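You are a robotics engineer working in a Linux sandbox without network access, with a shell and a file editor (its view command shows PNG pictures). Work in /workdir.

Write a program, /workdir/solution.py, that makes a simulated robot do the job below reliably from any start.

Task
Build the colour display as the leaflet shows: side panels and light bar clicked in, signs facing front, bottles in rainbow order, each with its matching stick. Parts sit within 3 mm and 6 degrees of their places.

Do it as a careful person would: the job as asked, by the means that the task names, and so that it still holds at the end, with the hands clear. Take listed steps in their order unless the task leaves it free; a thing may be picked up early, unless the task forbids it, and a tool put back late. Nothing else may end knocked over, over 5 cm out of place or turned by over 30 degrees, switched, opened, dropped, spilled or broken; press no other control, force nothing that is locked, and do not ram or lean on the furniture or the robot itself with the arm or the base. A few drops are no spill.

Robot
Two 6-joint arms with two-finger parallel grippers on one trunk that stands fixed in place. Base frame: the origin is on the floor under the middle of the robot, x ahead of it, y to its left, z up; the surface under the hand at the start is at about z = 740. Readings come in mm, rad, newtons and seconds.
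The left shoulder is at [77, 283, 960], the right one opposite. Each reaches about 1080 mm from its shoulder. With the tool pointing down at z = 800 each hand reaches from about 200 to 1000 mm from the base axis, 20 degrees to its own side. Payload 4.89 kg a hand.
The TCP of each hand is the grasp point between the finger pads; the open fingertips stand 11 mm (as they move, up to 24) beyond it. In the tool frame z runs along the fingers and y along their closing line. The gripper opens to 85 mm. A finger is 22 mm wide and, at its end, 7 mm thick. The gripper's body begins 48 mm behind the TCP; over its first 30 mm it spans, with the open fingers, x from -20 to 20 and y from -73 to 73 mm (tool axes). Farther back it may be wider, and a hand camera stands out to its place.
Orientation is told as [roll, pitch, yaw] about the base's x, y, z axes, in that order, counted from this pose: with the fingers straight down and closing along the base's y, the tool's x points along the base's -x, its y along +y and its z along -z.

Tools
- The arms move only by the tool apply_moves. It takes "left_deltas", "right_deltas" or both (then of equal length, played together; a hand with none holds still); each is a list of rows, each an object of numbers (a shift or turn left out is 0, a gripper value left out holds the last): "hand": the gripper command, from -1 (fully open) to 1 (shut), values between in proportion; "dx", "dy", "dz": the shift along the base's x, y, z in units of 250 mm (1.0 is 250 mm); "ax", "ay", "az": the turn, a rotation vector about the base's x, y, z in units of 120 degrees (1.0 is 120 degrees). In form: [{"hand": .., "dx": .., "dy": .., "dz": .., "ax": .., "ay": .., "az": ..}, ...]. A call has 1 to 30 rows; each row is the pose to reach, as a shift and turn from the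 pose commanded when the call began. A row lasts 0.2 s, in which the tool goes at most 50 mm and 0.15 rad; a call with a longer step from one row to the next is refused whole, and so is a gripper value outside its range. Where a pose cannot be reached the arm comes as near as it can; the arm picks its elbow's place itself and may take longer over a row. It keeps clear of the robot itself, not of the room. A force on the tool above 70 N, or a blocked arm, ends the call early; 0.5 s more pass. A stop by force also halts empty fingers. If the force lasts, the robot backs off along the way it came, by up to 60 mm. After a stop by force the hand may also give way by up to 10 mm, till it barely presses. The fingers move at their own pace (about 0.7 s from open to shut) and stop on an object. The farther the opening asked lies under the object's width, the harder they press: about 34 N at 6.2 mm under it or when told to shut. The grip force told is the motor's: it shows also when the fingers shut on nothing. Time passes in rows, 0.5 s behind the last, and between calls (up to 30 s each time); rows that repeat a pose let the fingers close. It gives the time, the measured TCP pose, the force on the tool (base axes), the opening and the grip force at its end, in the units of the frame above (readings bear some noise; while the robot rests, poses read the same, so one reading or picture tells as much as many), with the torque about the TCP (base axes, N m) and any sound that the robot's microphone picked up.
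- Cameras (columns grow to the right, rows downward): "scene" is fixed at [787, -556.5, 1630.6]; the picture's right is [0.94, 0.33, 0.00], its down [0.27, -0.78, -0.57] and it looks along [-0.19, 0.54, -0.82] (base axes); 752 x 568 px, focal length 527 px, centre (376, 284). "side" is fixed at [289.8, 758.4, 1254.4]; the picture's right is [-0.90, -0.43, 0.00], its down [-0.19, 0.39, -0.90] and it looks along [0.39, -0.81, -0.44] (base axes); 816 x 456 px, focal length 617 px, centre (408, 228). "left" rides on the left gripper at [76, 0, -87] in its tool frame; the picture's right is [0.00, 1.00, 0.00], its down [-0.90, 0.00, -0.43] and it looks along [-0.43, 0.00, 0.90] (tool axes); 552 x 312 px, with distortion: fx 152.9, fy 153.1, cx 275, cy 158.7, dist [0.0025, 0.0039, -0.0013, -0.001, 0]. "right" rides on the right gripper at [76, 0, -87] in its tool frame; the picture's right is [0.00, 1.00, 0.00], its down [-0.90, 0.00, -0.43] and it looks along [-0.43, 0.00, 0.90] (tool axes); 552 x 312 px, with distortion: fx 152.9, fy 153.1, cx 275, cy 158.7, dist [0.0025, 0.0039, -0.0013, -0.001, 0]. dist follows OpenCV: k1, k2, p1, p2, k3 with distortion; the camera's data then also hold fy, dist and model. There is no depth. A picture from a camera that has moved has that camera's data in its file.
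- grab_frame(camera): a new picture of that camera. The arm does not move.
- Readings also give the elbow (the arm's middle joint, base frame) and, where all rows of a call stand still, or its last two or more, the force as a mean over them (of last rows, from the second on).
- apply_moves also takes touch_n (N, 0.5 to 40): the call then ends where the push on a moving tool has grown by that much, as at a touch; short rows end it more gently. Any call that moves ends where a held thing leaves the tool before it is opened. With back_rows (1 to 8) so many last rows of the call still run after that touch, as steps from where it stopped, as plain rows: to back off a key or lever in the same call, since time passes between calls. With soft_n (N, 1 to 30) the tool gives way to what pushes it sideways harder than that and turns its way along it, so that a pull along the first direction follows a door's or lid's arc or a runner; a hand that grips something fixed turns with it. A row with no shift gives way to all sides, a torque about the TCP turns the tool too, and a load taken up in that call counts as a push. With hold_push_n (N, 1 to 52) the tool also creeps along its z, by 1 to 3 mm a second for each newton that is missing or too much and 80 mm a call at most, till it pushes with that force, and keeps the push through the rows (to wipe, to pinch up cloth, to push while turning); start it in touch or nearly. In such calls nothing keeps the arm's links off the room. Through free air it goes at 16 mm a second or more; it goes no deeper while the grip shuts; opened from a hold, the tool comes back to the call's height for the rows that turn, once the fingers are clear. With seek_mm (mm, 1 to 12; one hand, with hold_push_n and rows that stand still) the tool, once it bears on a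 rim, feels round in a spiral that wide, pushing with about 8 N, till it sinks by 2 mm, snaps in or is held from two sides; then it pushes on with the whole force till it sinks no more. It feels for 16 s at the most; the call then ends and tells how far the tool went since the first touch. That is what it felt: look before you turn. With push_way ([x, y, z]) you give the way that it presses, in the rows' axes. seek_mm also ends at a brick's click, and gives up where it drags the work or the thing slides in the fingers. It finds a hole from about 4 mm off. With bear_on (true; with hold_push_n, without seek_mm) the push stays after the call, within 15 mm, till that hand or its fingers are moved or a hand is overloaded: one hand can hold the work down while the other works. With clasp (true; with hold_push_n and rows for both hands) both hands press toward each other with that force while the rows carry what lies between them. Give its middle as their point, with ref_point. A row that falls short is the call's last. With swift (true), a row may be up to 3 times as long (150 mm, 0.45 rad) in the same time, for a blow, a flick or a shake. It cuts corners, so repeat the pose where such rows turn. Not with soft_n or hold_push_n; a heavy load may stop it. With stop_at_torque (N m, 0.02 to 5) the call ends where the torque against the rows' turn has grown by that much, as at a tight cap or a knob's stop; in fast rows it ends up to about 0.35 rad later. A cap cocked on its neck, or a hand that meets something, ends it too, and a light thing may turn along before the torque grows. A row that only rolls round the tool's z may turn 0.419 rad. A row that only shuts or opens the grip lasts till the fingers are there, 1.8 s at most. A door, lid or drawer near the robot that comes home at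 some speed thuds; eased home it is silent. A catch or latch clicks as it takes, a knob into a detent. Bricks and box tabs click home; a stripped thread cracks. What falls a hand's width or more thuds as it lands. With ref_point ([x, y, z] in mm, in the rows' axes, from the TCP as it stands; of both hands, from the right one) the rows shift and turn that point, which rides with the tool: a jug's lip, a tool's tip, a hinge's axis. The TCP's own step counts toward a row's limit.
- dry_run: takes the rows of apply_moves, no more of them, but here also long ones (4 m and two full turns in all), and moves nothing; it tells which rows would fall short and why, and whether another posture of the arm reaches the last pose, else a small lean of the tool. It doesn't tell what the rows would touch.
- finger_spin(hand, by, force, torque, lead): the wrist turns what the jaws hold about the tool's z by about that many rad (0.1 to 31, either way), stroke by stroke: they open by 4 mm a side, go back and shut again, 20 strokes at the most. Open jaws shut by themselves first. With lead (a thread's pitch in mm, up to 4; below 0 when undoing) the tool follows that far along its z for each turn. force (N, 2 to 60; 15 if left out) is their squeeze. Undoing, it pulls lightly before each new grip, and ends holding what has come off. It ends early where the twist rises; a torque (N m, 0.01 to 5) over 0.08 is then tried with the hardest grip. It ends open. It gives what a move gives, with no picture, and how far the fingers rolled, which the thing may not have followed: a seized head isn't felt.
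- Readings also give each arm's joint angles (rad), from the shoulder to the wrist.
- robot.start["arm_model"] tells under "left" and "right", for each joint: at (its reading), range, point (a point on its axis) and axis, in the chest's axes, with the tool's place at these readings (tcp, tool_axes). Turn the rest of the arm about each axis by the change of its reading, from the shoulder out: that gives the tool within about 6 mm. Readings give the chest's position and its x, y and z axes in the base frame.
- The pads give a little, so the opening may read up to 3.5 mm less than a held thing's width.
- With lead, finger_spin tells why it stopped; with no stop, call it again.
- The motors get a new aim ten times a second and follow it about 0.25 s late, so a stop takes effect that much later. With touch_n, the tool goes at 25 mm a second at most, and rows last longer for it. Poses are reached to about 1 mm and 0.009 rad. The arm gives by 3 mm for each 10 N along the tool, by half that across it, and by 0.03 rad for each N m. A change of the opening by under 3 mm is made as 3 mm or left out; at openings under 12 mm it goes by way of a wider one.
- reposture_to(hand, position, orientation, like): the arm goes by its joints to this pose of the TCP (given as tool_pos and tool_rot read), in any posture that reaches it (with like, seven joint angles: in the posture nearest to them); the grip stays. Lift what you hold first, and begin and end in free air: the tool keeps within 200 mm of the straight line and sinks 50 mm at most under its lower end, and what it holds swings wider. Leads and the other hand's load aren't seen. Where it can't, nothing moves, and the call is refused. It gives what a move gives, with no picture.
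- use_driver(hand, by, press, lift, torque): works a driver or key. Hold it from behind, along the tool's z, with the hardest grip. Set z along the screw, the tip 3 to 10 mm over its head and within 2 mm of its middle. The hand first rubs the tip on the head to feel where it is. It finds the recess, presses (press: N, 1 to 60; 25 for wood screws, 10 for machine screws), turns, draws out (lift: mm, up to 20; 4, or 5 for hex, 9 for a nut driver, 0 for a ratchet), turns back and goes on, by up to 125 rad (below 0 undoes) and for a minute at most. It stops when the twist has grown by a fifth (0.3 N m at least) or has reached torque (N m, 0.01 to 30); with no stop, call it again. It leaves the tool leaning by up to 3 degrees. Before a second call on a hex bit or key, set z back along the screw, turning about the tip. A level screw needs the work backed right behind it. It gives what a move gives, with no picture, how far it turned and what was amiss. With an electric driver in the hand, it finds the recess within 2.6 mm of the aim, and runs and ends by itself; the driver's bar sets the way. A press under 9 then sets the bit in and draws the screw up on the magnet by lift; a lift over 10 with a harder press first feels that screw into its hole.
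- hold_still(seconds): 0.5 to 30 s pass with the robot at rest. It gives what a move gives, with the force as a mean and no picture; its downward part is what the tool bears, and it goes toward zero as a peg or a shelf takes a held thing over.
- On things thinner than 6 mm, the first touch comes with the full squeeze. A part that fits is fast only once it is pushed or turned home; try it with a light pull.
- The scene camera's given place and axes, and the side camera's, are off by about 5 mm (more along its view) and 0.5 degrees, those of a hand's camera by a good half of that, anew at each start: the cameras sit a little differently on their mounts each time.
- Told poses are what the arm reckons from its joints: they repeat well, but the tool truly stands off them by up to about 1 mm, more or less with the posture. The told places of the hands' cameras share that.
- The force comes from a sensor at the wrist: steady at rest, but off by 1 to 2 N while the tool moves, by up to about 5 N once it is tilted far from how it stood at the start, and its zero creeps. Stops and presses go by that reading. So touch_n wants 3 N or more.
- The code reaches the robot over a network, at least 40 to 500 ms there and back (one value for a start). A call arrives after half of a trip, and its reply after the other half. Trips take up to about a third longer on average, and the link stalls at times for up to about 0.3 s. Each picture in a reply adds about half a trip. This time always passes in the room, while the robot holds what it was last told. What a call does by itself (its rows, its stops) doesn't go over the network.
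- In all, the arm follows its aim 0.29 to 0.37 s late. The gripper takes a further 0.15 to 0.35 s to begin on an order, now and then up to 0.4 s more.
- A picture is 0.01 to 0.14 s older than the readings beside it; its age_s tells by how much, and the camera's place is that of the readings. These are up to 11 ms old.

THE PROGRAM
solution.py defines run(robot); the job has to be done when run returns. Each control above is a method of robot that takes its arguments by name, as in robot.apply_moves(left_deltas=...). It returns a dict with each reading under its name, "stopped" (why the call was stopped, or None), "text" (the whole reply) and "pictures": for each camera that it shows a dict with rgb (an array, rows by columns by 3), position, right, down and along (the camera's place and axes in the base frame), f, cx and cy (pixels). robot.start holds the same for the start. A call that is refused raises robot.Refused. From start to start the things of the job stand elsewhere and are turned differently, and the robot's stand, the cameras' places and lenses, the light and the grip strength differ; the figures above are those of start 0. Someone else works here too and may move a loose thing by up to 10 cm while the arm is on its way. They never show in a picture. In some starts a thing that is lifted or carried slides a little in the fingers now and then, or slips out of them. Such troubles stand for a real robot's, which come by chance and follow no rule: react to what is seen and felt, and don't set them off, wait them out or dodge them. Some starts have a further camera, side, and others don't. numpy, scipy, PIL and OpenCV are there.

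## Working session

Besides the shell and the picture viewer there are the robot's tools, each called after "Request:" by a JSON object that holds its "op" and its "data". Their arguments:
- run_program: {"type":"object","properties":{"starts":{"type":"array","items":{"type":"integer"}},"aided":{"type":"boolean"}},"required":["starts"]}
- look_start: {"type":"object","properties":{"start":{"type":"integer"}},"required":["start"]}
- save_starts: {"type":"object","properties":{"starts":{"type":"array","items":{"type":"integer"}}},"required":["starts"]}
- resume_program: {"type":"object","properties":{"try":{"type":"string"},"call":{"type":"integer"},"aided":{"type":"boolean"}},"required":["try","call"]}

Start 0 reads:
t: 0.0
left_tool_pos: [635.1, 354.8, 1069.8]
left_tool_rot: [0.0, 0.0, 0.0]
left_wrist_force: [0.0, 0.0, 0.0]
left_torque: [0.0, 0.0, 0.0]
left_width: 85.1
left_grasp_force: 0.0
left_joint angles: [-0.122, 0.182, 0.0, 1.56, 1.742, 1.571, -0.12]
left_elbow: [137.2, 421.9, 1378.0]
right_tool_pos: [534.4, -170.3, 1054.3]
right_tool_rot: [0.0, 0.0, 0.0]
right_wrist_force: [0.0, 0.0, 0.0]
right_torque: [0.0, 0.0, 0.0]
right_width: 85.1
right_grasp_force: 0.1
right_joint angles: [0.232, 0.087, 0.0, 1.707, 1.794, 1.571, 0.232]
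right_elbow: [94.1, -404.9, 1383.0]
chest position: [-0.1, -0.1, 960.1]
chest axes: [[1.0, 0.0, 0.0], [0.0, 1.0, 0.0], [0.0, 0.0, 1.0]]
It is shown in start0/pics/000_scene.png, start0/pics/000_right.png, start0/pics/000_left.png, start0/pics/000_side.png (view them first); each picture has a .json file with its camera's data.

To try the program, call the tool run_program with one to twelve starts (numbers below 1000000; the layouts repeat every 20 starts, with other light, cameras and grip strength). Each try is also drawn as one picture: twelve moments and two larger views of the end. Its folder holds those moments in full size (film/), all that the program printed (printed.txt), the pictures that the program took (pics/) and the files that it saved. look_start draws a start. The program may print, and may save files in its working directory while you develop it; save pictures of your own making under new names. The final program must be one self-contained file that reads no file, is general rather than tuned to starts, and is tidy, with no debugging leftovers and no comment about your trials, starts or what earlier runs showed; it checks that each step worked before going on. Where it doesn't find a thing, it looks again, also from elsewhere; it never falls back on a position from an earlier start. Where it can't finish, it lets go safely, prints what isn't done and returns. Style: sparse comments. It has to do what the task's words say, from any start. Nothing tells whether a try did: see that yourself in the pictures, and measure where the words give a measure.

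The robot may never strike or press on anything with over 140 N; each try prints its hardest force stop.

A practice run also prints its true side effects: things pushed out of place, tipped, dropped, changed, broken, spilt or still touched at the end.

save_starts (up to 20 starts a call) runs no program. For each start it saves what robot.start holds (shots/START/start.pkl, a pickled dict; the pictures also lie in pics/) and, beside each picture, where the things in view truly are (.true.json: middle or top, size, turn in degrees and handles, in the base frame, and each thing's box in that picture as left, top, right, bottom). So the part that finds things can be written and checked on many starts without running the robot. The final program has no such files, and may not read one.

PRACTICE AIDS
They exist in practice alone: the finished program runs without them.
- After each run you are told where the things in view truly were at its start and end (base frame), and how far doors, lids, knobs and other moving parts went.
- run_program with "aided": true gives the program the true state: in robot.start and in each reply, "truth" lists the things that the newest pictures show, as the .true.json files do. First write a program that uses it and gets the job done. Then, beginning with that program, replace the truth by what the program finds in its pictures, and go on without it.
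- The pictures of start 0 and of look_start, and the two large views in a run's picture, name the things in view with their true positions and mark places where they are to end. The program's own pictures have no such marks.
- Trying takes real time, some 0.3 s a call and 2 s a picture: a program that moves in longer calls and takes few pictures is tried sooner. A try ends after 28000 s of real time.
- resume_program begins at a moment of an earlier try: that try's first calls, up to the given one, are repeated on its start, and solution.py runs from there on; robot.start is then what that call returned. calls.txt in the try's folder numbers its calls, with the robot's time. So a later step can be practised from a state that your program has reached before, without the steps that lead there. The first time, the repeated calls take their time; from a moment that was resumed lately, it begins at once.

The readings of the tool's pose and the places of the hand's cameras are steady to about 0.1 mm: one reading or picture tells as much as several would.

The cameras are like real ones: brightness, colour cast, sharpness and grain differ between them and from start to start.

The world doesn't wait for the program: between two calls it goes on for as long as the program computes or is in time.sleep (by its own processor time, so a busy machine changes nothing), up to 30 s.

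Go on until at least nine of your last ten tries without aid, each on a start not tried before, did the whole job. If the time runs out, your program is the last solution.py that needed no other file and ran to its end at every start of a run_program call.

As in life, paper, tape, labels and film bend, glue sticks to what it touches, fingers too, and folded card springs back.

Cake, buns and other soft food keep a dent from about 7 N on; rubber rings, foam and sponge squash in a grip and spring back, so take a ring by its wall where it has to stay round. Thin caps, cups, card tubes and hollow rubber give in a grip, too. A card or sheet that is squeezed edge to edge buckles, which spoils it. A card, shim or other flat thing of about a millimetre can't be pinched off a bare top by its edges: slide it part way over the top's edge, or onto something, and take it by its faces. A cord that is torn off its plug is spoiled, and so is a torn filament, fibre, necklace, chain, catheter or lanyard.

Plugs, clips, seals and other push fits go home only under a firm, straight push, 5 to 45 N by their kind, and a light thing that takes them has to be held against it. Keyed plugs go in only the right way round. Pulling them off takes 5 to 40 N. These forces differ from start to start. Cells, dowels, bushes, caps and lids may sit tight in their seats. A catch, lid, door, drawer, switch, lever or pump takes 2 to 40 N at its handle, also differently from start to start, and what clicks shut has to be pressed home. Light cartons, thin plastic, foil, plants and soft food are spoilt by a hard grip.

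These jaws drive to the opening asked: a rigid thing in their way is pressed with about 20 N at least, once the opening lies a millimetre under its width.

```bash
cd /workdir; ls -laR . | head -50; for f in start0/pics/*.json; do echo $f; cat $f; echo; done; nproc; free -g; python3 -c "import cv2, scipy, numpy; print(cv2.__version__, scipy.__version__, numpy.__version__)"
```

```text
.:
total 16
drwxr-xr-x  4 agent agent 4096 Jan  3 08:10 .
drwxr-xr-x 22 root  root  4096 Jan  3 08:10 ..
drwxr-xr-x  2 agent agent 4096 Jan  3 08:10 pics
drwxr-xr-x  3 agent agent 4096 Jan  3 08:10 start0

./pics:
total 8
drwxr-xr-x 2 agent agent 4096 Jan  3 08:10 .
drwxr-xr-x 4 agent agent 4096 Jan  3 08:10 ..

./start0:
total 12
drwxr-xr-x 3 agent agent 4096 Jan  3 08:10 .
drwxr-xr-x 4 agent agent 4096 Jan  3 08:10 ..
drwxr-xr-x 2 agent agent 4096 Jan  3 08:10 pics

./start0/pics:
total 1860
drwxr-xr-x 2 agent agent   4096 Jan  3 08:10 .
drwxr-xr-x 3 agent agent   4096 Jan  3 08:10 ..
-rw-r--r-- 1 agent agent    273 Jan  1  1970 000_left.json
-rw-r--r-- 1 agent agent 272465 Jan  1  1970 000_left.png
-rw-r--r-- 1 agent agent    273 Jan  1  1970 000_right.json
-rw-r--r-- 1 agent agent 306960 Jan  1  1970 000_right.png
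-rw-r--r-- 1 agent agent    196 Jan  1  1970 000_scene.json
-rw-r--r-- 1 agent agent 723428 Jan  1  1970 000_scene.png
-rw-r--r-- 1 agent agent    197 Jan  1  1970 000_side.json
-rw-r--r-- 1 agent agent 572782 Jan  1  1970 000_side.png
start0/pics/000_left.json
{"position": [558.6, 353.9, 1156.1], "right": [0.0006, 1.0, -0.0002], "down": [0.9019, -0.0004, 0.4321], "along": [0.4321, -0.0003, -0.9019], "f": 152.9, "cx": 275.0, "cy": 158.7, "fy": 153.1, "dist": [0.0025, 0.0039, -0.0013, -0.001, 0], "model": "radial", "age_s": 0.013}
start0/pics/000_right.json
{"position": [458.6, -171.2, 1140.4], "right": [0.001, 1.0, -0.0007], "down": [0.9019, -0.0006, 0.4318], "along": [0.4318, -0.0011, -0.9019], "f": 152.9, "cx": 275.0, "cy": 158.7, "fy": 153.1, "dist": [0.0025, 0.0039, -0.0013, -0.001, 0], "model": "radial", "age_s": 0.022}
start0/pics/000_scene.json
{"position": [787.0, -556.5, 1630.6], "right": [0.9435, 0.3315, 0.0], "down": [0.2724, -0.7752, -0.5699], "along": [-0.1889, 0.5377, -0.8217], "f": 527.2, "cx": 376.0, "cy": 284.0, "age_s": 0.024}
start0/pics/000_side.json
{"position": [289.8, 758.4, 1254.4], "right": [-0.9016, -0.4325, 0.0], "down": [-0.1892, 0.3944, -0.8992], "along": [0.3889, -0.8108, -0.4375], "f": 617.1, "cx": 408.0, "cy": 228.0, "age_s": 0.047}
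2
               total        used        free      shared  buff/cache   available
Mem:               3           0           3           0           0           3
Swap:              0           0           0
4.12.0 1.16.1 2.3.5
```

View /workdir/start0/pics/000_scene.png

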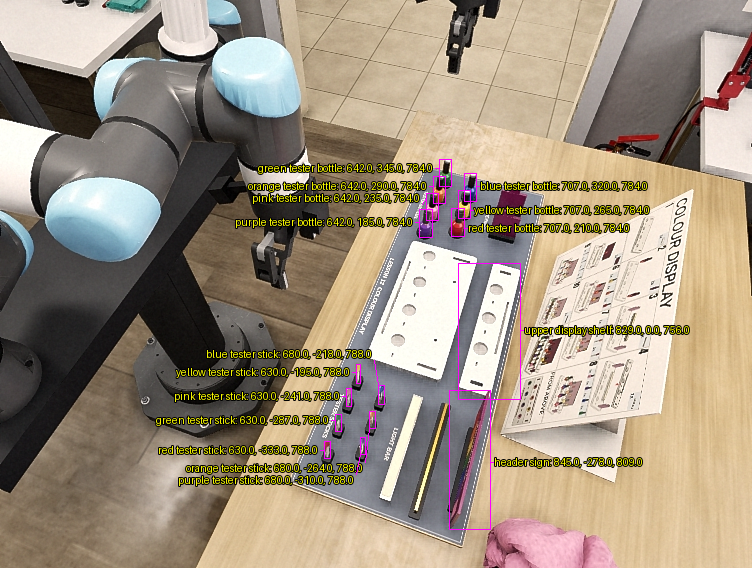

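View /workdir/start0/pics/000_right.png

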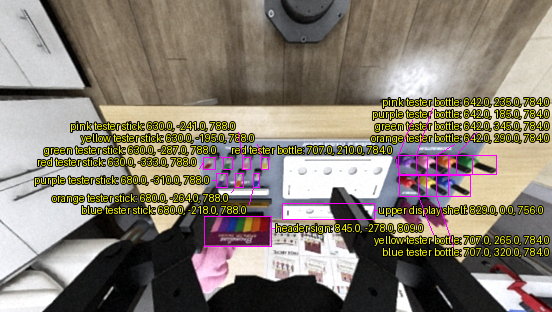

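View /workdir/start0/pics/000_left.png

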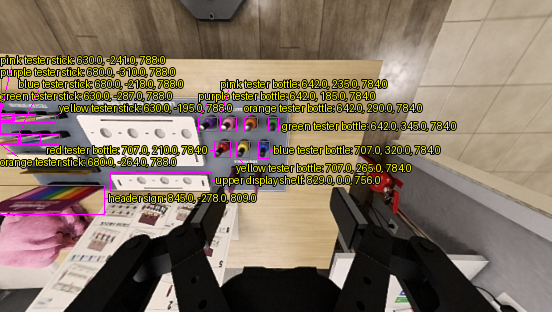

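View /workdir/start0/pics/000_side.png

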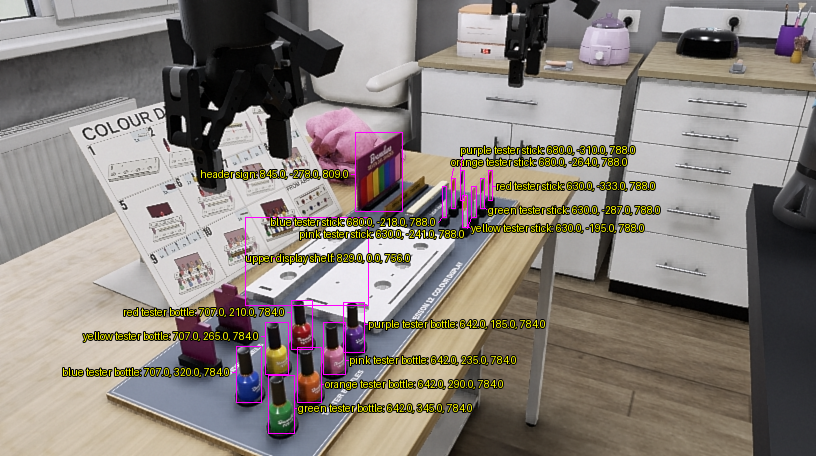

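Request:
{"op": "save_starts", "data": {"starts": [0,1,2,3,4,5,6,7,8,9,10,11,12,13,14,15,16,17,18,19]}}

```text
shots/0: start.pkl, pics/000_scene.true.json, pics/000_right.true.json, pics/000_left.true.json, pics/000_side.true.json
shots/1: start.pkl, pics/000_scene.true.json, pics/000_right.true.json, pics/000_left.true.json, pics/000_side.true.json
shots/2: start.pkl, pics/000_scene.true.json, pics/000_right.true.json, pics/000_left.true.json, pics/000_side.true.json
shots/3: start.pkl, pics/000_scene.true.json, pics/000_right.true.json, pics/000_left.true.json, pics/000_side.true.json
shots/4: start.pkl, pics/000_scene.true.json, pics/000_right.true.json, pics/000_left.true.json, pics/000_side.true.json
shots/5: start.pkl, pics/000_scene.true.json, pics/000_right.true.json, pics/000_left.true.json, pics/000_side.true.json
shots/6: start.pkl, pics/000_scene.true.json, pics/000_right.true.json, pics/000_left.true.json, pics/000_side.true.json
shots/7: start.pkl, pics/000_scene.true.json, pics/000_right.true.json, pics/000_left.true.json, pics/000_side.true.json
shots/8: start.pkl, pics/000_scene.true.json, pics/000_right.true.json, pics/000_left.true.json, pics/000_side.true.json
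shots/9: start.pkl, pics/000_scene.true.json, pics/000_right.true.json, pics/000_left.true.json, pics/000_side.true.json
shots/10: start.pkl, pics/000_scene.true.json, pics/000_right.true.json, pics/000_left.true.json, pics/000_side.true.json
shots/11: start.pkl, pics/000_scene.true.json, pics/000_right.true.json, pics/000_left.true.json, pics/000_side.true.json
shots/12: start.pkl, pics/000_scene.true.json, pics/000_right.true.json, pics/000_left.true.json, pics/000_side.true.json
shots/13: start.pkl, pics/000_scene.true.json, pics/000_right.true.json, pics/000_left.true.json, pics/000_side.true.json
shots/14: start.pkl, pics/000_scene.true.json, pics/000_right.true.json, pics/000_left.true.json, pics/000_side.true.json
shots/15: start.pkl, pics/000_scene.true.json, pics/000_right.true.json, pics/000_left.true.json, pics/000_side.true.json
shots/16: start.pkl, pics/000_scene.true.json, pics/000_right.true.json, pics/000_left.true.json, pics/000_side.true.json
shots/17: start.pkl, pics/000_scene.true.json, pics/000_right.true.json, pics/000_left.true.json, pics/000_side.true.json
shots/18: start.pkl, pics/000_scene.true.json, pics/000_right.true.json, pics/000_left.true.json, pics/000_side.true.json
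shots/19: start.pkl, pics/000_scene.true.json, pics/000_right.true.json, pics/000_left.true.json, pics/000_side.true.json
```

```bash
cd /workdir; ls -R shots/0 shots/1; cat shots/0/pics/000_scene.true.json; echo; python3 -c "
import pickle
s=pickle.load(open('shots/0/start.pkl','rb'))
for k,v in s.items():
    if k=='pictures':
        for c,p in v.items(): print(c,{a:(b if a!='rgb' else b.shape) for a,b in p.items()})
    else: print(k,v)
"
```

```text
shots/0:
pics
start.pkl

shots/0/pics:
000_left.json
000_left.png
000_left.true.json
000_right.json
000_right.png
000_right.true.json
000_scene.json
000_scene.png
000_scene.true.json
000_side.json
000_side.png
000_side.true.json

shots/1:
pics
start.pkl

shots/1/pics:
000_left.json
000_left.png
000_left.true.json
000_right.json
000_right.png
000_right.true.json
000_scene.json
000_scene.png
000_scene.true.json
000_side.json
000_side.png
000_side.true.json
{"time_s": 0.0, "things": [{"name": "upper display shelf", "centre": [829.0, 0.0, 756.0], "size": [290.0, 56.0, 14.0], "yaw": -90.0, "tilt": 0, "foot_top_z": [749.0, 763.0], "box": [458, 263, 520, 399]}, {"name": "header sign", "centre": [845.0, -278.0, 809.0], "size": [190.0, 4.0, 114.0], "yaw": -90.0, "tilt": 0, "foot_top_z": [751.0, 866.0], "box": [449, 390, 490, 529]}, {"name": "red tester bottle", "centre": [707.0, 210.0, 784.0], "size": [26.0, 26.0, 70.0], "yaw": -115.0, "tilt": 0, "foot_top_z": [749.0, 819.0], "box": [451, 208, 464, 236]}, {"name": "orange tester bottle", "centre": [642.0, 290.0, 784.0], "size": [26.0, 26.0, 70.0], "yaw": -78.0, "tilt": 0, "foot_top_z": [749.0, 819.0], "box": [433, 176, 445, 203]}, {"name": "yellow tester bottle", "centre": [707.0, 265.0, 784.0], "size": [26.0, 26.0, 70.0], "yaw": -91.0, "tilt": 0, "foot_top_z": [749.0, 819.0],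 "box": [458, 190, 470, 218]}, {"name": "red tester stick", "centre": [630.0, -333.0, 788.0], "size": [14.0, 5.0, 79.0], "yaw": -90.0, "tilt": 1, "foot_top_z": [749.0, 828.0], "box": [324, 441, 330, 458]}, {"name": "orange tester stick", "centre": [680.0, -264.0, 788.0], "size": [14.0, 5.0, 79.0], "yaw": -90.0, "tilt": 1, "foot_top_z": [749.0, 828.0], "box": [369, 411, 375, 428]}, {"name": "yellow tester stick", "centre": [630.0, -195.0, 788.0], "size": [14.0, 5.0, 79.0], "yaw": -90.0, "tilt": 1, "foot_top_z": [749.0, 828.0], "box": [356, 364, 360, 383]}, {"name": "green tester bottle", "centre": [642.0, 345.0, 784.0], "size": [26.0, 26.0, 70.0], "yaw": -104.0, "tilt": 0, "foot_top_z": [749.0, 819.0], "box": [439, 159, 451, 186]}, {"name": "blue tester bottle", "centre": [707.0, 320.0, 784.0], "size": [26.0, 26.0, 70.0], "yaw": -67.0, "tilt": 0, "foot_top_z": [749.0, 819.0], "box": [464, 173, 476, 201]}, {"name": "purple tester bottle", "centre": [642.0, 185.0, 784.0], "size": [26.0, 26.0, 70.0], "yaw": -80.0, "tilt": 0, "foot_top_z": [749.0, 819.0], "box": [419, 209, 432, 237]}, {"name": "pink tester bottle", "centre": [642.0, 235.0, 784.0], "size": [26.0, 26.0, 70.0], "yaw": -93.0, "tilt": 0, "foot_top_z": [749.0, 819.0], "box": [426, 193, 438, 220]}, {"name": "green tester stick", "centre": [630.0, -287.0, 788.0], "size": [14.0, 5.0, 79.0], "yaw": -90.0, "tilt": 1, "foot_top_z": [749.0, 828.0], "box": [335, 414, 341, 431]}, {"name": "blue tester stick", "centre": [680.0, -218.0, 788.0], "size": [14.0, 5.0, 79.0], "yaw": -90.0, "tilt": 1, "foot_top_z": [749.0, 828.0], "box": [378, 385, 384, 404]}, {"name": "purple tester stick", "centre": [680.0, -310.0, 788.0], "size": [14.0, 5.0, 79.0], "yaw": -90.0, "tilt": 1, "foot_top_z": [749.0, 828.0], "box": [360, 437, 365, 454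]}, {"name": "pink tester stick", "centre": [630.0, -241.0, 788.0], "size": [14.0, 5.0, 79.0], "yaw": -90.0, "tilt": 1, "foot_top_z": [749.0, 828.0], "box": [346, 388, 351, 406]}]}
stopped None
text t: 0.0
left_tool_pos: [635.1, 354.8, 1069.8]
left_tool_rot: [0.0, 0.0, 0.0]
left_wrist_force: [0.0, 0.0, 0.0]
left_torque: [0.0, 0.0, 0.0]
left_width: 85.1
left_grasp_force: 0.0
left_joint angles: [-0.122, 0.182, 0.0, 1.56, 1.742, 1.571, -0.12]
left_elbow: [137.2, 421.9, 1378.0]
right_tool_pos: [534.4, -170.3, 1054.3]
right_tool_rot: [0.0, 0.0, 0.0]
right_wrist_force: [0.0, 0.0, 0.0]
right_torque: [0.0, 0.0, 0.0]
right_width: 85.1
right_grasp_force: 0.1
right_joint angles: [0.232, 0.087, 0.0, 1.707, 1.794, 1.571, 0.232]
right_elbow: [94.1, -404.9, 1383.0]
chest position: [-0.1, -0.1, 960.1]
chest axes: [[1.0, 0.0, 0.0], [0.0, 1.0, 0.0], [0.0, 0.0, 1.0]]
t 0.0
left_tool_pos [635.1, 354.8, 1069.8]
left_tool_rot [0.0, 0.0, 0.0]
left_wrist_force [0.0, 0.0, 0.0]
left_torque [0.0, 0.0, 0.0]
left_width 85.1
left_grasp_force 0.0
left_joint angles [-0.122, 0.182, 0.0, 1.56, 1.742, 1.571, -0.12]
left_elbow [137.2, 421.9, 1378.0]
right_tool_pos [534.4, -170.3, 1054.3]
right_tool_rot [0.0, 0.0, 0.0]
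right_wrist_force [0.0, 0.0, 0.0]
right_torque [0.0, 0.0, 0.0]
right_width 85.1
right_grasp_force 0.1
right_joint angles [0.232, 0.087, 0.0, 1.707, 1.794, 1.571, 0.232]
right_elbow [94.1, -404.9, 1383.0]
chest position [-0.1, -0.1, 960.1]
chest axes [[1.0, 0.0, 0.0], [0.0, 1.0, 0.0], [0.0, 0.0, 1.0]]
scene {'position': array([ 787. , -556.5, 1630.6]), 'right': array([0.9435, 0.3315, 0.    ]), 'down': array([ 0.2724, -0.7752, -0.5699]), 'along': array([-0.1889,  0.5377, -0.8217]), 'f': 527.2, 'cx': 376.0, 'cy': 284.0, 'age_s': 0.024, 'rgb': (568, 752, 3)}
right {'position': array([ 458.6, -171.2, 1140.4]), 'right': array([ 1.e-03,  1.e+00, -7.e-04]), 'down': array([ 9.019e-01, -6.000e-04,  4.318e-01]), 'along': array([ 0.4318, -0.0011, -0.9019]), 'f': 152.9, 'cx': 275.0, 'cy': 158.7, 'fy': 153.1, 'dist': array([ 0.0025,  0.0039, -0.0013, -0.001 ,  0.    ]), 'model': 'radial', 'age_s': 0.022, 'rgb': (312, 552, 3)}
left {'position': array([ 558.6,  353.9, 1156.1]), 'right': array([ 6.e-04,  1.e+00, -2.e-04]), 'down': array([ 9.019e-01, -4.000e-04,  4.321e-01]), 'along': array([ 4.321e-01, -3.000e-04, -9.019e-01]), 'f': 152.9, 'cx': 275.0, 'cy': 158.7, 'fy': 153.1, 'dist': array([ 0.0025,  0.0039, -0.0013, -0.001 ,  0.    ]), 'model': 'radial', 'age_s': 0.013, 'rgb': (312, 552, 3)}
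side {'position': array([ 289.8,  758.4, 1254.4]), 'right': array([-0.9016, -0.4325,  0.    ]), 'down': array([-0.1892,  0.3944, -0.8992]), 'along': array([ 0.3889, -0.8108, -0.4375]), 'f': 617.1, 'cx': 408.0, 'cy': 228.0, 'age_s': 0.047, 'rgb': (456, 816, 3)}
arm_model {'left': {'at': [-0.1213, 0.18082, 0.0, 1.5598, 1.74114, 1.57045, -0.12095], 'range': [[-2.96706, 2.96706], [-1.65806, 1.95477], [0.0, 0.0], [0.03491, 2.86234], [-1.15192, 4.76475], [-2.96706, 2.96706], [-3.05433, 3.05433]], 'point': [[60.0, 420.0, 0.0], [76.7, 283.0, 0.0], [76.7, 283.0, 0.0], [136.7, 422.3, 418.1], [520.3, 469.1, 351.8], [535.6, 343.0, 351.8], [635.0, 355.1, 251.9]], 'axis': [[0.0, 0.0, -1.0], [-0.121, 0.9926, 0.0], [0.0, 0.0, 0.0], [-0.121, 0.9926, 0.0], [0.121, -0.9926, 0.0], [0.9926, 0.121, 0.0006], [-0.0006, 0.0003, 1.0]], 'slides': [False, False, False, False, False, False, False], 'tcp': [635.0, 355.0, 109.8], 'tool_axes': [[-1.0, -0.0004, -0.0006], [-0.0004, 1.0, -0.0003], [0.0006, -0.0003, -1.0]]}, 'right': {'at': [0.23213, 0.08692, 0.0, 1.7078, 1.79455, 1.57167, 0.23213], 'range': [[-2.96706, 2.96706], [-1.65806, 1.95477], [0.0, 0.0], [0.03491, 2.86234], [-1.15192, 4.76475], [-2.96706, 2.96706], [-3.05433, 3.05433]], 'point': [[60.0, -420.0, 0.0], [28.3, -285.7, 0.0], [28.3, -285.7, 0.0], [94.3, -404.7, 423.4], [466.3, -316.8, 336.4], [437.1, -193.2, 336.4], [534.4, -170.3, 236.4]], 'axis': [[0.0, 0.0, 1.0], [-0.23, 0.9732, 0.0], [0.0, 0.0, 0.0], [-0.23, 0.9732, 0.0], [0.23, -0.9732, 0.0], [-0.9732, -0.23, 0.0001], [0.0001, -0.0008, -1.0]], 'slides': [False, False, False, False, False, False, False], 'tcp': [534.4, -170.4, 94.3], 'tool_axes': [[-1.0, 0.0001, -0.0001], [0.0001, 1.0, -0.0008], [0.0001, -0.0008, -1.0]]}}
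```

```bash
cd /workdir; mkdir -p v; python3 -c "
import pickle,json,glob,cv2,numpy as np
ims=[]
for i in range(20):
    s=pickle.load(open(f'shots/{i}/start.pkl','rb'))
    T={}
    for f in glob.glob(f'shots/{i}/pics/*.true.json'):
        for t in json.load(open(f))['things']: T[t['name']]=t
    print(i,s['left_tool_pos'],s['right_tool_pos'],s['left_tool_rot'],s['chest position'],{c:(p['rgb'].shape[:2],p['f'],p['position'].tolist()) for c,p in s['pictures'].items()})
    for n,t in T.items(): print('    ',n,t['centre'],t['size'],t['yaw'],t['tilt'],t['foot_top_z'])
    ims.append(cv2.resize(s['pictures']['scene']['rgb'][:,:,::-1],(640,480)))
for k in range(0,20,4):
    cv2.imwrite(f'v/sc{k}.png',np.vstack([np.hstack(ims[k:k+2]),np.hstack(ims[k+2:k+4])]))
" > v/starts.txt; grep -v '^    ' v/starts.txt; head -90 v/starts.txt | grep '^    '
```

```text
0 [635.1, 354.8, 1069.8] [534.4, -170.3, 1054.3] [0.0, 0.0, 0.0] [-0.1, -0.1, 960.1] {'scene': ((568, 752), 527.2, [787.0, -556.5, 1630.6]), 'right': ((312, 552), 152.9, [458.6, -171.2, 1140.4]), 'left': ((312, 552), 152.9, [558.6, 353.9, 1156.1]), 'side': ((456, 816), 617.1, [289.8, 758.4, 1254.4])}
1 [573.8, 214.1, 1086.8] [666.5, -415.9, 1042.0] [-0.002, -0.002, 0.002] [-0.2, -0.2, 960.0] {'scene': ((568, 752), 705.7, [113.0, -627.3, 1349.4]), 'right': ((312, 552), 152.9, [590.3, -416.4, 1128.4]), 'left': ((312, 552), 152.9, [497.3, 213.3, 1172.9]), 'side': ((456, 816), 626.4, [349.8, -1238.4, 1117.5])}
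2 [664.5, 278.0, 1041.2] [518.1, -213.4, 1089.9] [0.0, 0.0, 0.0] [-0.1, -0.1, 960.1] {'scene': ((568, 752), 780.3, [204.0, 645.1, 1409.3]), 'right': ((312, 552), 152.9, [442.0, -214.5, 1176.3]), 'left': ((312, 552), 152.9, [588.1, 277.0, 1127.5]), 'side': ((456, 816), 626.4, [124.4, -640.0, 1145.5])}
3 [547.7, 251.3, 1029.6] [537.1, -296.2, 1026.3] [-0.002, 0.002, 0.0] [0.2, 0.1, 960.2] {'scene': ((568, 752), 780.3, [99.9, -1021.7, 1532.3]), 'right': ((312, 552), 152.9, [461.3, -297.1, 1112.7]), 'left': ((312, 552), 152.9, [471.5, 250.3, 1116.3]), 'side': ((456, 816), 626.4, [347.1, 763.1, 1173.1])}
4 [634.9, 103.1, 1033.3] [659.8, -332.3, 1082.7] [0.0, 0.0, 0.0] [-0.0, -0.0, 960.0] {'scene': ((568, 752), 665.8, [295.0, -814.0, 1393.6]), 'right': ((312, 552), 152.9, [583.8, -333.3, 1169.0]), 'left': ((312, 552), 152.9, [558.4, 101.9, 1119.4]), 'side': ((456, 816), 626.4, [79.6, -1541.9, 1551.8])}
5 [591.9, 195.2, 1010.3] [664.1, -416.1, 1020.6] [0.0, 0.0, 0.0] [-0.1, 0.1, 960.1] {'scene': ((568, 752), 780.3, [48.9, -608.9, 1416.2]), 'right': ((312, 552), 152.9, [588.1, -417.0, 1107.1]), 'left': ((312, 552), 152.9, [515.6, 193.9, 1096.5]), 'side': ((456, 816), 616.0, [185.2, 697.8, 1229.6])}
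6 [654.2, 134.3, 1019.0] [521.9, -365.1, 1020.8] [0.0, 0.0, 0.0] [-0.2, 0.0, 960.2] {'scene': ((568, 752), 533.7, [617.8, -682.8, 1637.3]), 'right': ((312, 552), 152.9, [446.1, -365.9, 1106.9]), 'left': ((312, 552), 152.9, [577.6, 133.4, 1105.4]), 'side': ((456, 816), 626.4, [308.8, -974.0, 1178.8])}
7 [520.8, 207.6, 1076.0] [675.4, -316.9, 1045.3] [0.0, 0.0, 0.0] [-0.1, 0.1, 959.9] {'scene': ((568, 752), 619.4, [1144.8, 296.1, 1543.4]), 'right': ((312, 552), 152.9, [599.5, -318.1, 1132.0]), 'left': ((312, 552), 152.9, [444.2, 206.6, 1162.4]), 'side': ((456, 816), 626.4, [196.9, 750.2, 1152.3])}
8 [544.9, 132.6, 1070.4] [645.9, -365.9, 1030.3] [0.0, 0.0, 0.002] [0.1, -0.0, 960.2] {'scene': ((568, 752), 604.3, [1070.9, -491.8, 1520.7]), 'right': ((312, 552), 152.9, [569.8, -366.6, 1116.5]), 'left': ((312, 552), 152.9, [468.4, 131.2, 1156.6]), 'side': ((456, 816), 626.4, [169.8, -861.6, 1158.0])}
9 [556.8, 65.6, 1093.8] [618.7, -490.2, 1047.6] [0.0, 0.0, 0.0] [-0.0, 0.0, 960.0] {'scene': ((568, 752), 658.8, [224.9, -805.9, 1350.1]), 'right': ((312, 552), 152.9, [542.8, -491.3, 1133.9]), 'left': ((312, 552), 152.9, [480.1, 64.5, 1180.3]), 'side': ((456, 816), 626.4, [423.8, 670.5, 1127.2])}
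10 [540.8, 147.1, 1065.4] [527.8, -311.6, 1072.7] [0.0, 0.0, 0.0] [0.3, -0.1, 960.1] {'scene': ((568, 752), 553.1, [939.0, -579.3, 1562.2]), 'right': ((312, 552), 152.9, [451.9, -312.5, 1159.3]), 'left': ((312, 552), 152.9, [463.6, 146.0, 1151.0]), 'side': ((456, 816), 626.4, [202.9, -865.2, 1215.6])}
11 [552.2, 96.7, 1016.3] [661.3, -343.5, 1056.5] [0.0, 0.0, 0.002] [-0.1, -0.0, 960.0] {'scene': ((568, 752), 625.5, [1112.5, 145.0, 1555.2]), 'right': ((312, 552), 152.9, [585.2, -344.8, 1142.7]), 'left': ((312, 552), 152.9, [475.8, 95.7, 1102.5]), 'side': ((456, 816), 626.4, [207.4, -872.3, 1174.3])}
12 [547.5, 120.2, 1078.8] [505.7, -345.5, 1018.0] [0.0, 0.0, 0.0] [-0.2, 0.0, 959.9] {'scene': ((568, 752), 577.4, [527.6, -616.8, 1634.5]), 'right': ((312, 552), 152.9, [429.4, -346.6, 1104.2]), 'left': ((312, 552), 152.9, [471.1, 119.5, 1165.0]), 'side': ((456, 816), 626.4, [248.9, 657.8, 1099.1])}
13 [502.4, 248.7, 1098.8] [529.4, -184.0, 1012.9] [0.0, 0.0, 0.0] [-0.2, 0.2, 959.9] {'scene': ((568, 752), 574.7, [1052.1, -401.3, 1562.3]), 'right': ((312, 552), 152.9, [453.6, -185.4, 1099.1]), 'left': ((312, 552), 152.9, [425.9, 247.5, 1185.3]), 'side': ((456, 816), 626.4, [62.6, 594.3, 1272.2])}
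14 [530.6, 181.4, 1074.4] [620.3, -402.6, 1044.8] [0.0, 0.0, 0.0] [-0.0, -0.0, 959.9] {'scene': ((568, 752), 681.3, [1172.3, -144.6, 1595.0]), 'right': ((312, 552), 152.9, [544.3, -403.3, 1131.3]), 'left': ((312, 552), 152.9, [454.1, 180.1, 1160.5]), 'side': ((456, 816), 626.4, [12.6, 445.0, 1259.9])}
15 [631.8, 214.7, 1074.7] [665.5, -252.2, 1009.6] [0.0, 0.0, 0.0] [-0.1, -0.0, 959.9] {'scene': ((568, 752), 780.3, [265.2, 966.9, 1599.4]), 'right': ((312, 552), 152.9, [589.4, -253.3, 1095.9]), 'left': ((312, 552), 152.9, [555.1, 213.3, 1161.1]), 'side': ((456, 816), 626.4, [337.9, -827.0, 1091.8])}
16 [602.9, 165.6, 1041.3] [671.0, -333.3, 1092.0] [0.0, 0.0, 0.002] [0.2, 0.0, 960.0] {'scene': ((568, 752), 780.3, [749.7, 721.5, 1907.4]), 'right': ((312, 552), 152.9, [595.2, -334.2, 1178.4]), 'left': ((312, 552), 152.9, [526.5, 164.4, 1127.8]), 'side': ((456, 816), 626.4, [66.5, -722.6, 1089.9])}
17 [532.0, 175.7, 1073.2] [523.6, -199.2, 1057.4] [0.005, -0.002, -0.002] [0.0, -0.0, 960.1] {'scene': ((568, 752), 780.3, [208.4, -837.7, 2255.6]), 'right': ((312, 552), 152.9, [447.6, -200.4, 1144.0]), 'left': ((312, 552), 152.9, [455.2, 174.3, 1159.3]), 'side': ((456, 816), 605.9, [287.1, 734.9, 1222.2])}
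18 [617.7, 191.1, 1084.0] [528.8, -269.5, 1082.0] [0.0, 0.002, 0.0] [0.0, 0.1, 960.0] {'scene': ((568, 752), 571.5, [788.8, 369.5, 1648.7]), 'right': ((312, 552), 152.9, [452.7, -270.6, 1168.5]), 'left': ((312, 552), 152.9, [541.4, 189.7, 1170.2]), 'side': ((456, 816), 626.4, [204.3, 674.8, 1058.8])}
19 [703.0, 268.2, 1016.3] [687.6, -362.3, 1046.3] [0.0, 0.0, 0.0] [0.1, 0.2, 959.9] {'scene': ((568, 752), 780.3, [119.9, 510.4, 1346.4]), 'right': ((312, 552), 152.9, [611.6, -363.2, 1132.6]), 'left': ((312, 552), 152.9, [626.5, 267.0, 1102.4]), 'side': ((456, 816), 626.4, [310.5, -831.7, 1165.1])}
     upper display shelf [829.0, 0.0, 756.0] [290.0, 56.0, 14.0] -90.0 0 [749.0, 763.0]
     header sign [845.0, -278.0, 809.0] [190.0, 4.0, 114.0] -90.0 0 [751.0, 866.0]
     red tester bottle [707.0, 210.0, 784.0] [26.0, 26.0, 70.0] -115.0 0 [749.0, 819.0]
     orange tester bottle [642.0, 290.0, 784.0] [26.0, 26.0, 70.0] -78.0 0 [749.0, 819.0]
     yellow tester bottle [707.0, 265.0, 784.0] [26.0, 26.0, 70.0] -91.0 0 [749.0, 819.0]
     red tester stick [630.0, -333.0, 788.0] [14.0, 5.0, 79.0] -90.0 1 [749.0, 828.0]
     orange tester stick [680.0, -264.0, 788.0] [14.0, 5.0, 79.0] -90.0 1 [749.0, 828.0]
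     yellow tester stick [630.0, -195.0, 788.0] [14.0, 5.0, 79.0] -90.0 1 [749.0, 828.0]
     green tester bottle [642.0, 345.0, 784.0] [26.0, 26.0, 70.0] -104.0 0 [749.0, 819.0]
     blue tester bottle [707.0, 320.0, 784.0] [26.0, 26.0, 70.0] -67.0 0 [749.0, 819.0]
     purple tester bottle [642.0, 185.0, 784.0] [26.0, 26.0, 70.0] -80.0 0 [749.0, 819.0]
     pink tester bottle [642.0, 235.0, 784.0] [26.0, 26.0, 70.0] -93.0 0 [749.0, 819.0]
     green tester stick [630.0, -287.0, 788.0] [14.0, 5.0, 79.0] -90.0 1 [749.0, 828.0]
     blue tester stick [680.0, -218.0, 788.0] [14.0, 5.0, 79.0] -90.0 1 [749.0, 828.0]
     purple tester stick [680.0, -310.0, 788.0] [14.0, 5.0, 79.0] -90.0 1 [749.0, 828.0]
     pink tester stick [630.0, -241.0, 788.0] [14.0, 5.0, 79.0] -90.0 1 [749.0, 828.0]
     upper display shelf [829.0, -50.0, 756.0] [290.0, 56.0, 14.0] -90.0 0 [749.0, 763.0]
     header sign [845.0, -328.0, 809.0] [190.0, 4.0, 114.0] -90.0 0 [751.0, 866.0]
     red tester bottle [707.0, 160.0, 784.0] [26.0, 26.0, 70.0] -115.0 0 [749.0, 819.0]
     orange tester bottle [642.0, 240.0, 784.0] [26.0, 26.0, 70.0] -78.0 0 [749.0, 819.0]
     yellow tester bottle [707.0, 215.0, 784.0] [26.0, 26.0, 70.0] -91.0 0 [749.0, 819.0]
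     red tester stick [630.0, -383.0, 788.0] [14.0, 5.0, 79.0] -90.0 1 [749.0, 828.0]
     orange tester stick [680.0, -314.0, 788.0] [14.0, 5.0, 79.0] -90.0 1 [749.0, 828.0]
     yellow tester stick [630.0, -245.0, 788.0] [14.0, 5.0, 79.0] -90.0 1 [749.0, 828.0]
     green tester bottle [642.0, 295.0, 784.0] [26.0, 26.0, 70.0] -104.0 0 [749.0, 819.0]
     blue tester bottle [707.0, 270.0, 784.0] [26.0, 26.0, 70.0] -67.0 0 [749.0, 819.0]
     purple tester bottle [642.0, 135.0, 784.0] [26.0, 26.0, 70.0] -80.0 0 [749.0, 819.0]
     pink tester bottle [642.0, 185.0, 784.0] [26.0, 26.0, 70.0] -93.0 0 [749.0, 819.0]
     green tester stick [630.0, -337.0, 788.0] [14.0, 5.0, 79.0] -90.0 1 [749.0, 828.0]
     blue tester stick [680.0, -268.0, 788.0] [14.0, 5.0, 79.0] -90.0 1 [749.0, 828.0]
     purple tester stick [680.0, -360.0, 788.0] [14.0, 5.0, 79.0] -90.0 1 [749.0, 828.0]
     pink tester stick [630.0, -291.0, 788.0] [14.0, 5.0, 79.0] -90.0 1 [749.0, 828.0]
     upper display shelf [836.0, 83.0, 756.0] [290.0, 56.0, 14.0] 78.0 0 [749.0, 763.0]
     header sign [845.0, -228.0, 809.0] [190.0, 4.0, 114.0] -90.0 0 [751.0, 866.0]
     red tester bottle [707.0, 260.0, 784.0] [26.0, 26.0, 70.0] -115.0 0 [749.0, 819.0]
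     orange tester bottle [642.0, 340.0, 784.0] [26.0, 26.0, 70.0] -78.0 0 [749.0, 819.0]
     yellow tester bottle [707.0, 315.0, 784.0] [26.0, 26.0, 70.0] -91.0 0 [749.0, 819.0]
     red tester stick [630.0, -283.0, 788.0] [14.0, 5.0, 79.0] -90.0 1 [749.0, 828.0]
     orange tester stick [680.0, -214.0, 788.0] [14.0, 5.0, 79.0] -90.0 1 [749.0, 828.0]
     yellow tester stick [630.0, -145.0, 788.0] [14.0, 5.0, 79.0] -90.0 1 [749.0, 828.0]
     green tester bottle [642.0, 395.0, 784.0] [26.0, 26.0, 70.0] -104.0 0 [749.0, 819.0]
     blue tester bottle [707.0, 370.0, 784.0] [26.0, 26.0, 70.0] -67.0 0 [749.0, 819.0]
     purple tester bottle [642.0, 235.0, 784.0] [26.0, 26.0, 70.0] -80.0 0 [749.0, 819.0]
     pink tester bottle [642.0, 285.0, 784.0] [26.0, 26.0, 70.0] -93.0 0 [749.0, 819.0]
     green tester stick [630.0, -237.0, 788.0] [14.0, 5.0, 79.0] -90.0 1 [749.0, 828.0]
     blue tester stick [680.0, -168.0, 788.0] [14.0, 5.0, 79.0] -90.0 1 [749.0, 828.0]
     purple tester stick [680.0, -260.0, 788.0] [14.0, 5.0, 79.0] -90.0 1 [749.0, 828.0]
     pink tester stick [630.0, -191.0, 788.0] [14.0, 5.0, 79.0] -90.0 1 [749.0, 828.0]
     upper display shelf [779.0, -50.0, 756.0] [290.0, 56.0, 14.0] -90.0 0 [749.0, 763.0]
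     header sign [795.0, -328.0, 809.0] [190.0, 4.0, 114.0] -90.0 0 [751.0, 866.0]
     red tester bottle [657.0, 160.0, 784.0] [26.0, 26.0, 70.0] -115.0 0 [749.0, 819.0]
     orange tester bottle [592.0, 240.0, 784.0] [26.0, 26.0, 70.0] -78.0 0 [749.0, 819.0]
     yellow tester bottle [657.0, 215.0, 784.0] [26.0, 26.0, 70.0] -91.0 0 [749.0, 819.0]
     red tester stick [580.0, -383.0, 788.0] [14.0, 5.0, 79.0] -90.0 1 [749.0, 828.0]
     orange tester stick [630.0, -314.0, 788.0] [14.0, 5.0, 79.0] -90.0 1 [749.0, 828.0]
     yellow tester stick [580.0, -245.0, 788.0] [14.0, 5.0, 79.0] -90.0 1 [749.0, 828.0]
     green tester bottle [592.0, 295.0, 784.0] [26.0, 26.0, 70.0] -104.0 0 [749.0, 819.0]
     blue tester bottle [657.0, 270.0, 784.0] [26.0, 26.0, 70.0] -67.0 0 [749.0, 819.0]
     purple tester bottle [592.0, 135.0, 784.0] [26.0, 26.0, 70.0] -80.0 0 [749.0, 819.0]
     pink tester bottle [592.0, 185.0, 784.0] [26.0, 26.0, 70.0] -93.0 0 [749.0, 819.0]
     green tester stick [580.0, -337.0, 788.0] [14.0, 5.0, 79.0] -90.0 1 [749.0, 828.0]
     blue tester stick [630.0, -268.0, 788.0] [14.0, 5.0, 79.0] -90.0 1 [749.0, 828.0]
     purple tester stick [630.0, -360.0, 788.0] [14.0, 5.0, 79.0] -90.0 1 [749.0, 828.0]
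     pink tester stick [580.0, -291.0, 788.0] [14.0, 5.0, 79.0] -90.0 1 [749.0, 828.0]
     upper display shelf [679.0, -100.0, 756.0] [290.0, 56.0, 14.0] -90.0 0 [749.0, 763.0]
     header sign [695.0, -378.0, 809.0] [190.0, 4.0, 114.0] -90.0 0 [751.0, 866.0]
     red tester bottle [557.0, 110.0, 784.0] [26.0, 26.0, 70.0] -115.0 0 [749.0, 819.0]
     orange tester bottle [492.0, 190.0, 784.0] [26.0, 26.0, 70.0] -78.0 0 [749.0, 819.0]
     yellow tester bottle [557.0, 165.0, 784.0] [26.0, 26.0, 70.0] -91.0 0 [749.0, 819.0]
     red tester stick [481.0, -433.0, 788.0] [14.0, 5.0, 79.0] -90.0 1 [749.0, 828.0]
     orange tester stick [530.0, -364.0, 788.0] [14.0, 5.0, 79.0] -90.0 1 [749.0, 828.0]
     yellow tester stick [480.0, -295.0, 788.0] [14.0, 5.0, 79.0] -90.0 1 [749.0, 828.0]
     green tester bottle [492.0, 245.0, 784.0] [26.0, 26.0, 70.0] -104.0 0 [749.0, 819.0]
     blue tester bottle [557.0, 220.0, 784.0] [26.0, 26.0, 70.0] -67.0 0 [749.0, 819.0]
     purple tester bottle [492.0, 85.0, 784.0] [26.0, 26.0, 70.0] -80.0 0 [749.0, 819.0]
     pink tester bottle [492.0, 135.0, 784.0] [26.0, 26.0, 70.0] -93.0 0 [749.0, 819.0]
     green tester stick [480.0, -387.0, 788.0] [14.0, 5.0, 79.0] -90.0 1 [749.0, 828.0]
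     blue tester stick [530.0, -318.0, 788.0] [14.0, 5.0, 79.0] -90.0 1 [749.0, 828.0]
     purple tester stick [530.0, -410.0, 788.0] [14.0, 5.0, 79.0] -90.0 1 [749.0, 828.0]
     pink tester stick [480.0, -341.0, 788.0] [14.0, 5.0, 79.0] -90.0 1 [749.0, 828.0]
     upper display shelf [729.0, -50.0, 756.0] [290.0, 56.0, 14.0] -90.0 0 [749.0, 763.0]
     header sign [745.0, -328.0, 809.0] [190.0, 4.0, 114.0] -90.0 0 [751.0, 866.0]
     red tester bottle [607.0, 160.0, 784.0] [26.0, 26.0, 70.0] -115.0 0 [749.0, 819.0]
     orange tester bottle [542.0, 240.0, 784.0] [26.0, 26.0, 70.0] -78.0 0 [749.0, 819.0]
```

View /workdir/v/sc0.png

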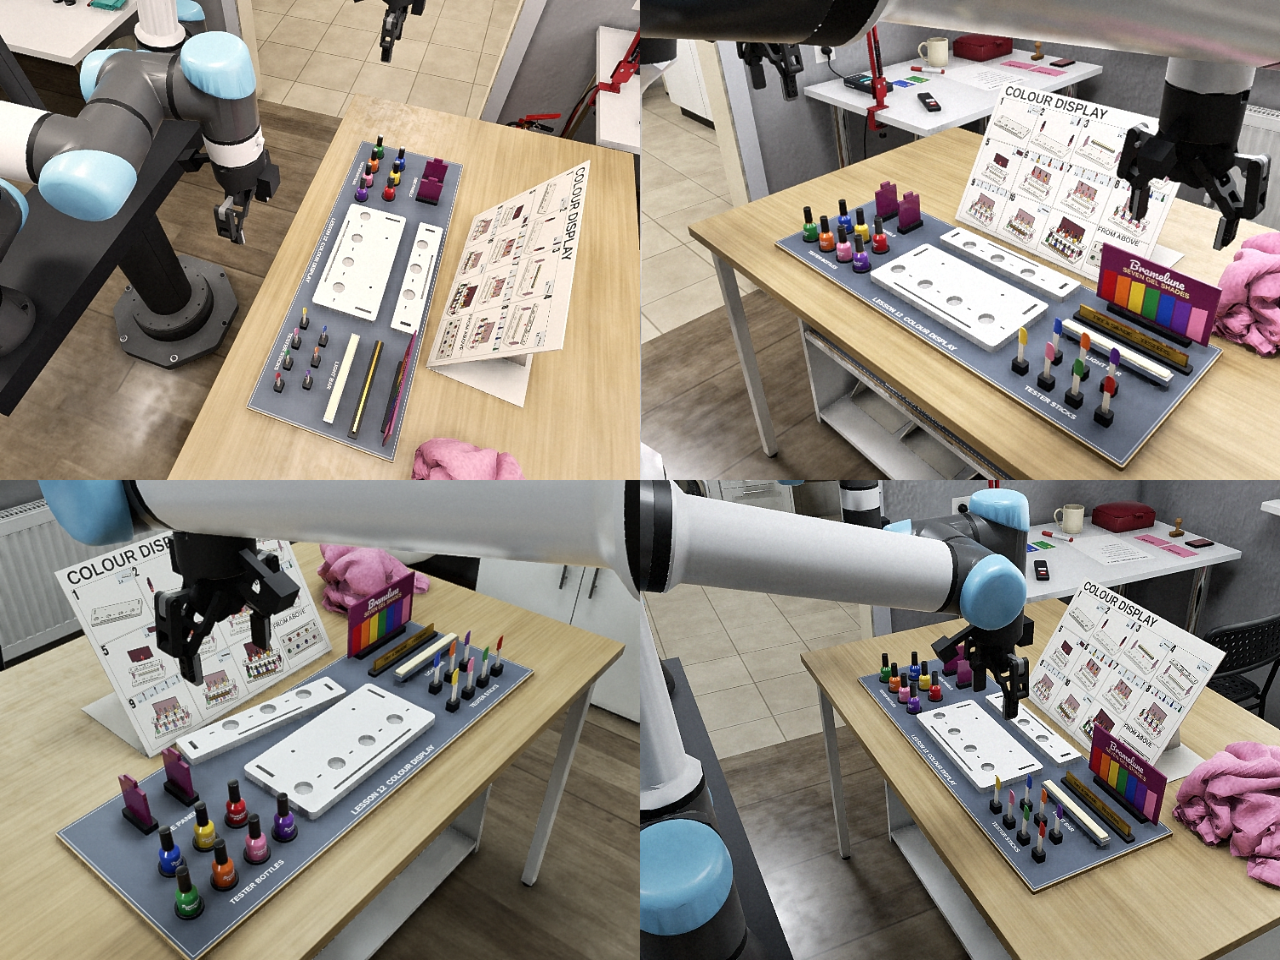

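```bash
cd /workdir; python3 -c "
import pickle,json,glob,cv2,numpy as np
A={}
for i in range(20):
    T={}
    for f in glob.glob(f'shots/{i}/pics/*.true.json'):
        for t in json.load(open(f))['things']: T[t['name']]=t
    A[i]=T
names=sorted({n for T in A.values() for n in T})
print(names)
for i,T in A.items():
    h=T['header sign']; 
    print(i,h['centre'],h['yaw'],'shelf',np.array(T['upper display shelf']['centre'])-h['centre'],T['upper display shelf']['yaw'])
    for n,t in T.items():
        d=np.array(t['centre'])-h['centre']-(np.array(A[0][n]['centre'])-A[0]['header sign']['centre'])
        if n!='upper display shelf' and (abs(d).max()>1.5 or abs(t['yaw']-A[0][n]['yaw'])>1): print('     ',n,d,t['yaw'])
"
```

```text
['blue tester bottle', 'blue tester stick', 'green tester bottle', 'green tester stick', 'header sign', 'orange tester bottle', 'orange tester stick', 'pink tester bottle', 'pink tester stick', 'purple tester bottle', 'purple tester stick', 'red tester bottle', 'red tester stick', 'upper display shelf', 'yellow tester bottle', 'yellow tester stick']
0 [845.0, -278.0, 809.0] -90.0 shelf [-16. 278. -53.] -90.0
1 [845.0, -328.0, 809.0] -90.0 shelf [-16. 278. -53.] -90.0
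2 [845.0, -228.0, 809.0] -90.0 shelf [ -9. 311. -53.] 78.0
3 [795.0, -328.0, 809.0] -90.0 shelf [-16. 278. -53.] -90.0
4 [695.0, -378.0, 809.0] -90.0 shelf [-16. 278. -53.] -90.0
5 [745.0, -328.0, 809.0] -90.0 shelf [-16. 278. -53.] -90.0
6 [745.0, -428.0, 809.0] -90.0 shelf [-16. 278. -53.] -90.0
7 [795.0, -278.0, 809.0] -90.0 shelf [-16. 278. -53.] -90.0
8 [745.0, -378.0, 809.0] -90.0 shelf [-13. 313. -53.] -93.0
9 [845.0, -428.0, 809.0] -90.0 shelf [-16. 278. -53.] -90.0
10 [745.0, -378.0, 809.0] -90.0 shelf [-16. 278. -53.] -90.0
11 [745.0, -378.0, 809.0] -90.0 shelf [-16. 278. -53.] -90.0
12 [845.0, -378.0, 809.0] -90.0 shelf [-16. 278. -53.] -90.0
13 [795.0, -278.0, 809.0] -90.0 shelf [-22. 338. -53.] 91.0
14 [795.0, -378.0, 809.0] -90.0 shelf [-16. 278. -53.] -90.0
15 [795.0, -278.0, 809.0] -90.0 shelf [-16. 278. -53.] -90.0
16 [845.0, -328.0, 809.0] -90.0 shelf [-16. 278. -53.] -90.0
17 [845.0, -278.0, 809.0] -90.0 shelf [-16. 278. -53.] -90.0
18 [795.0, -378.0, 809.0] -90.0 shelf [ 10. 267. -53.] -93.0
19 [845.0, -328.0, 809.0] -90.0 shelf [-16. 278. -53.] -90.0
```

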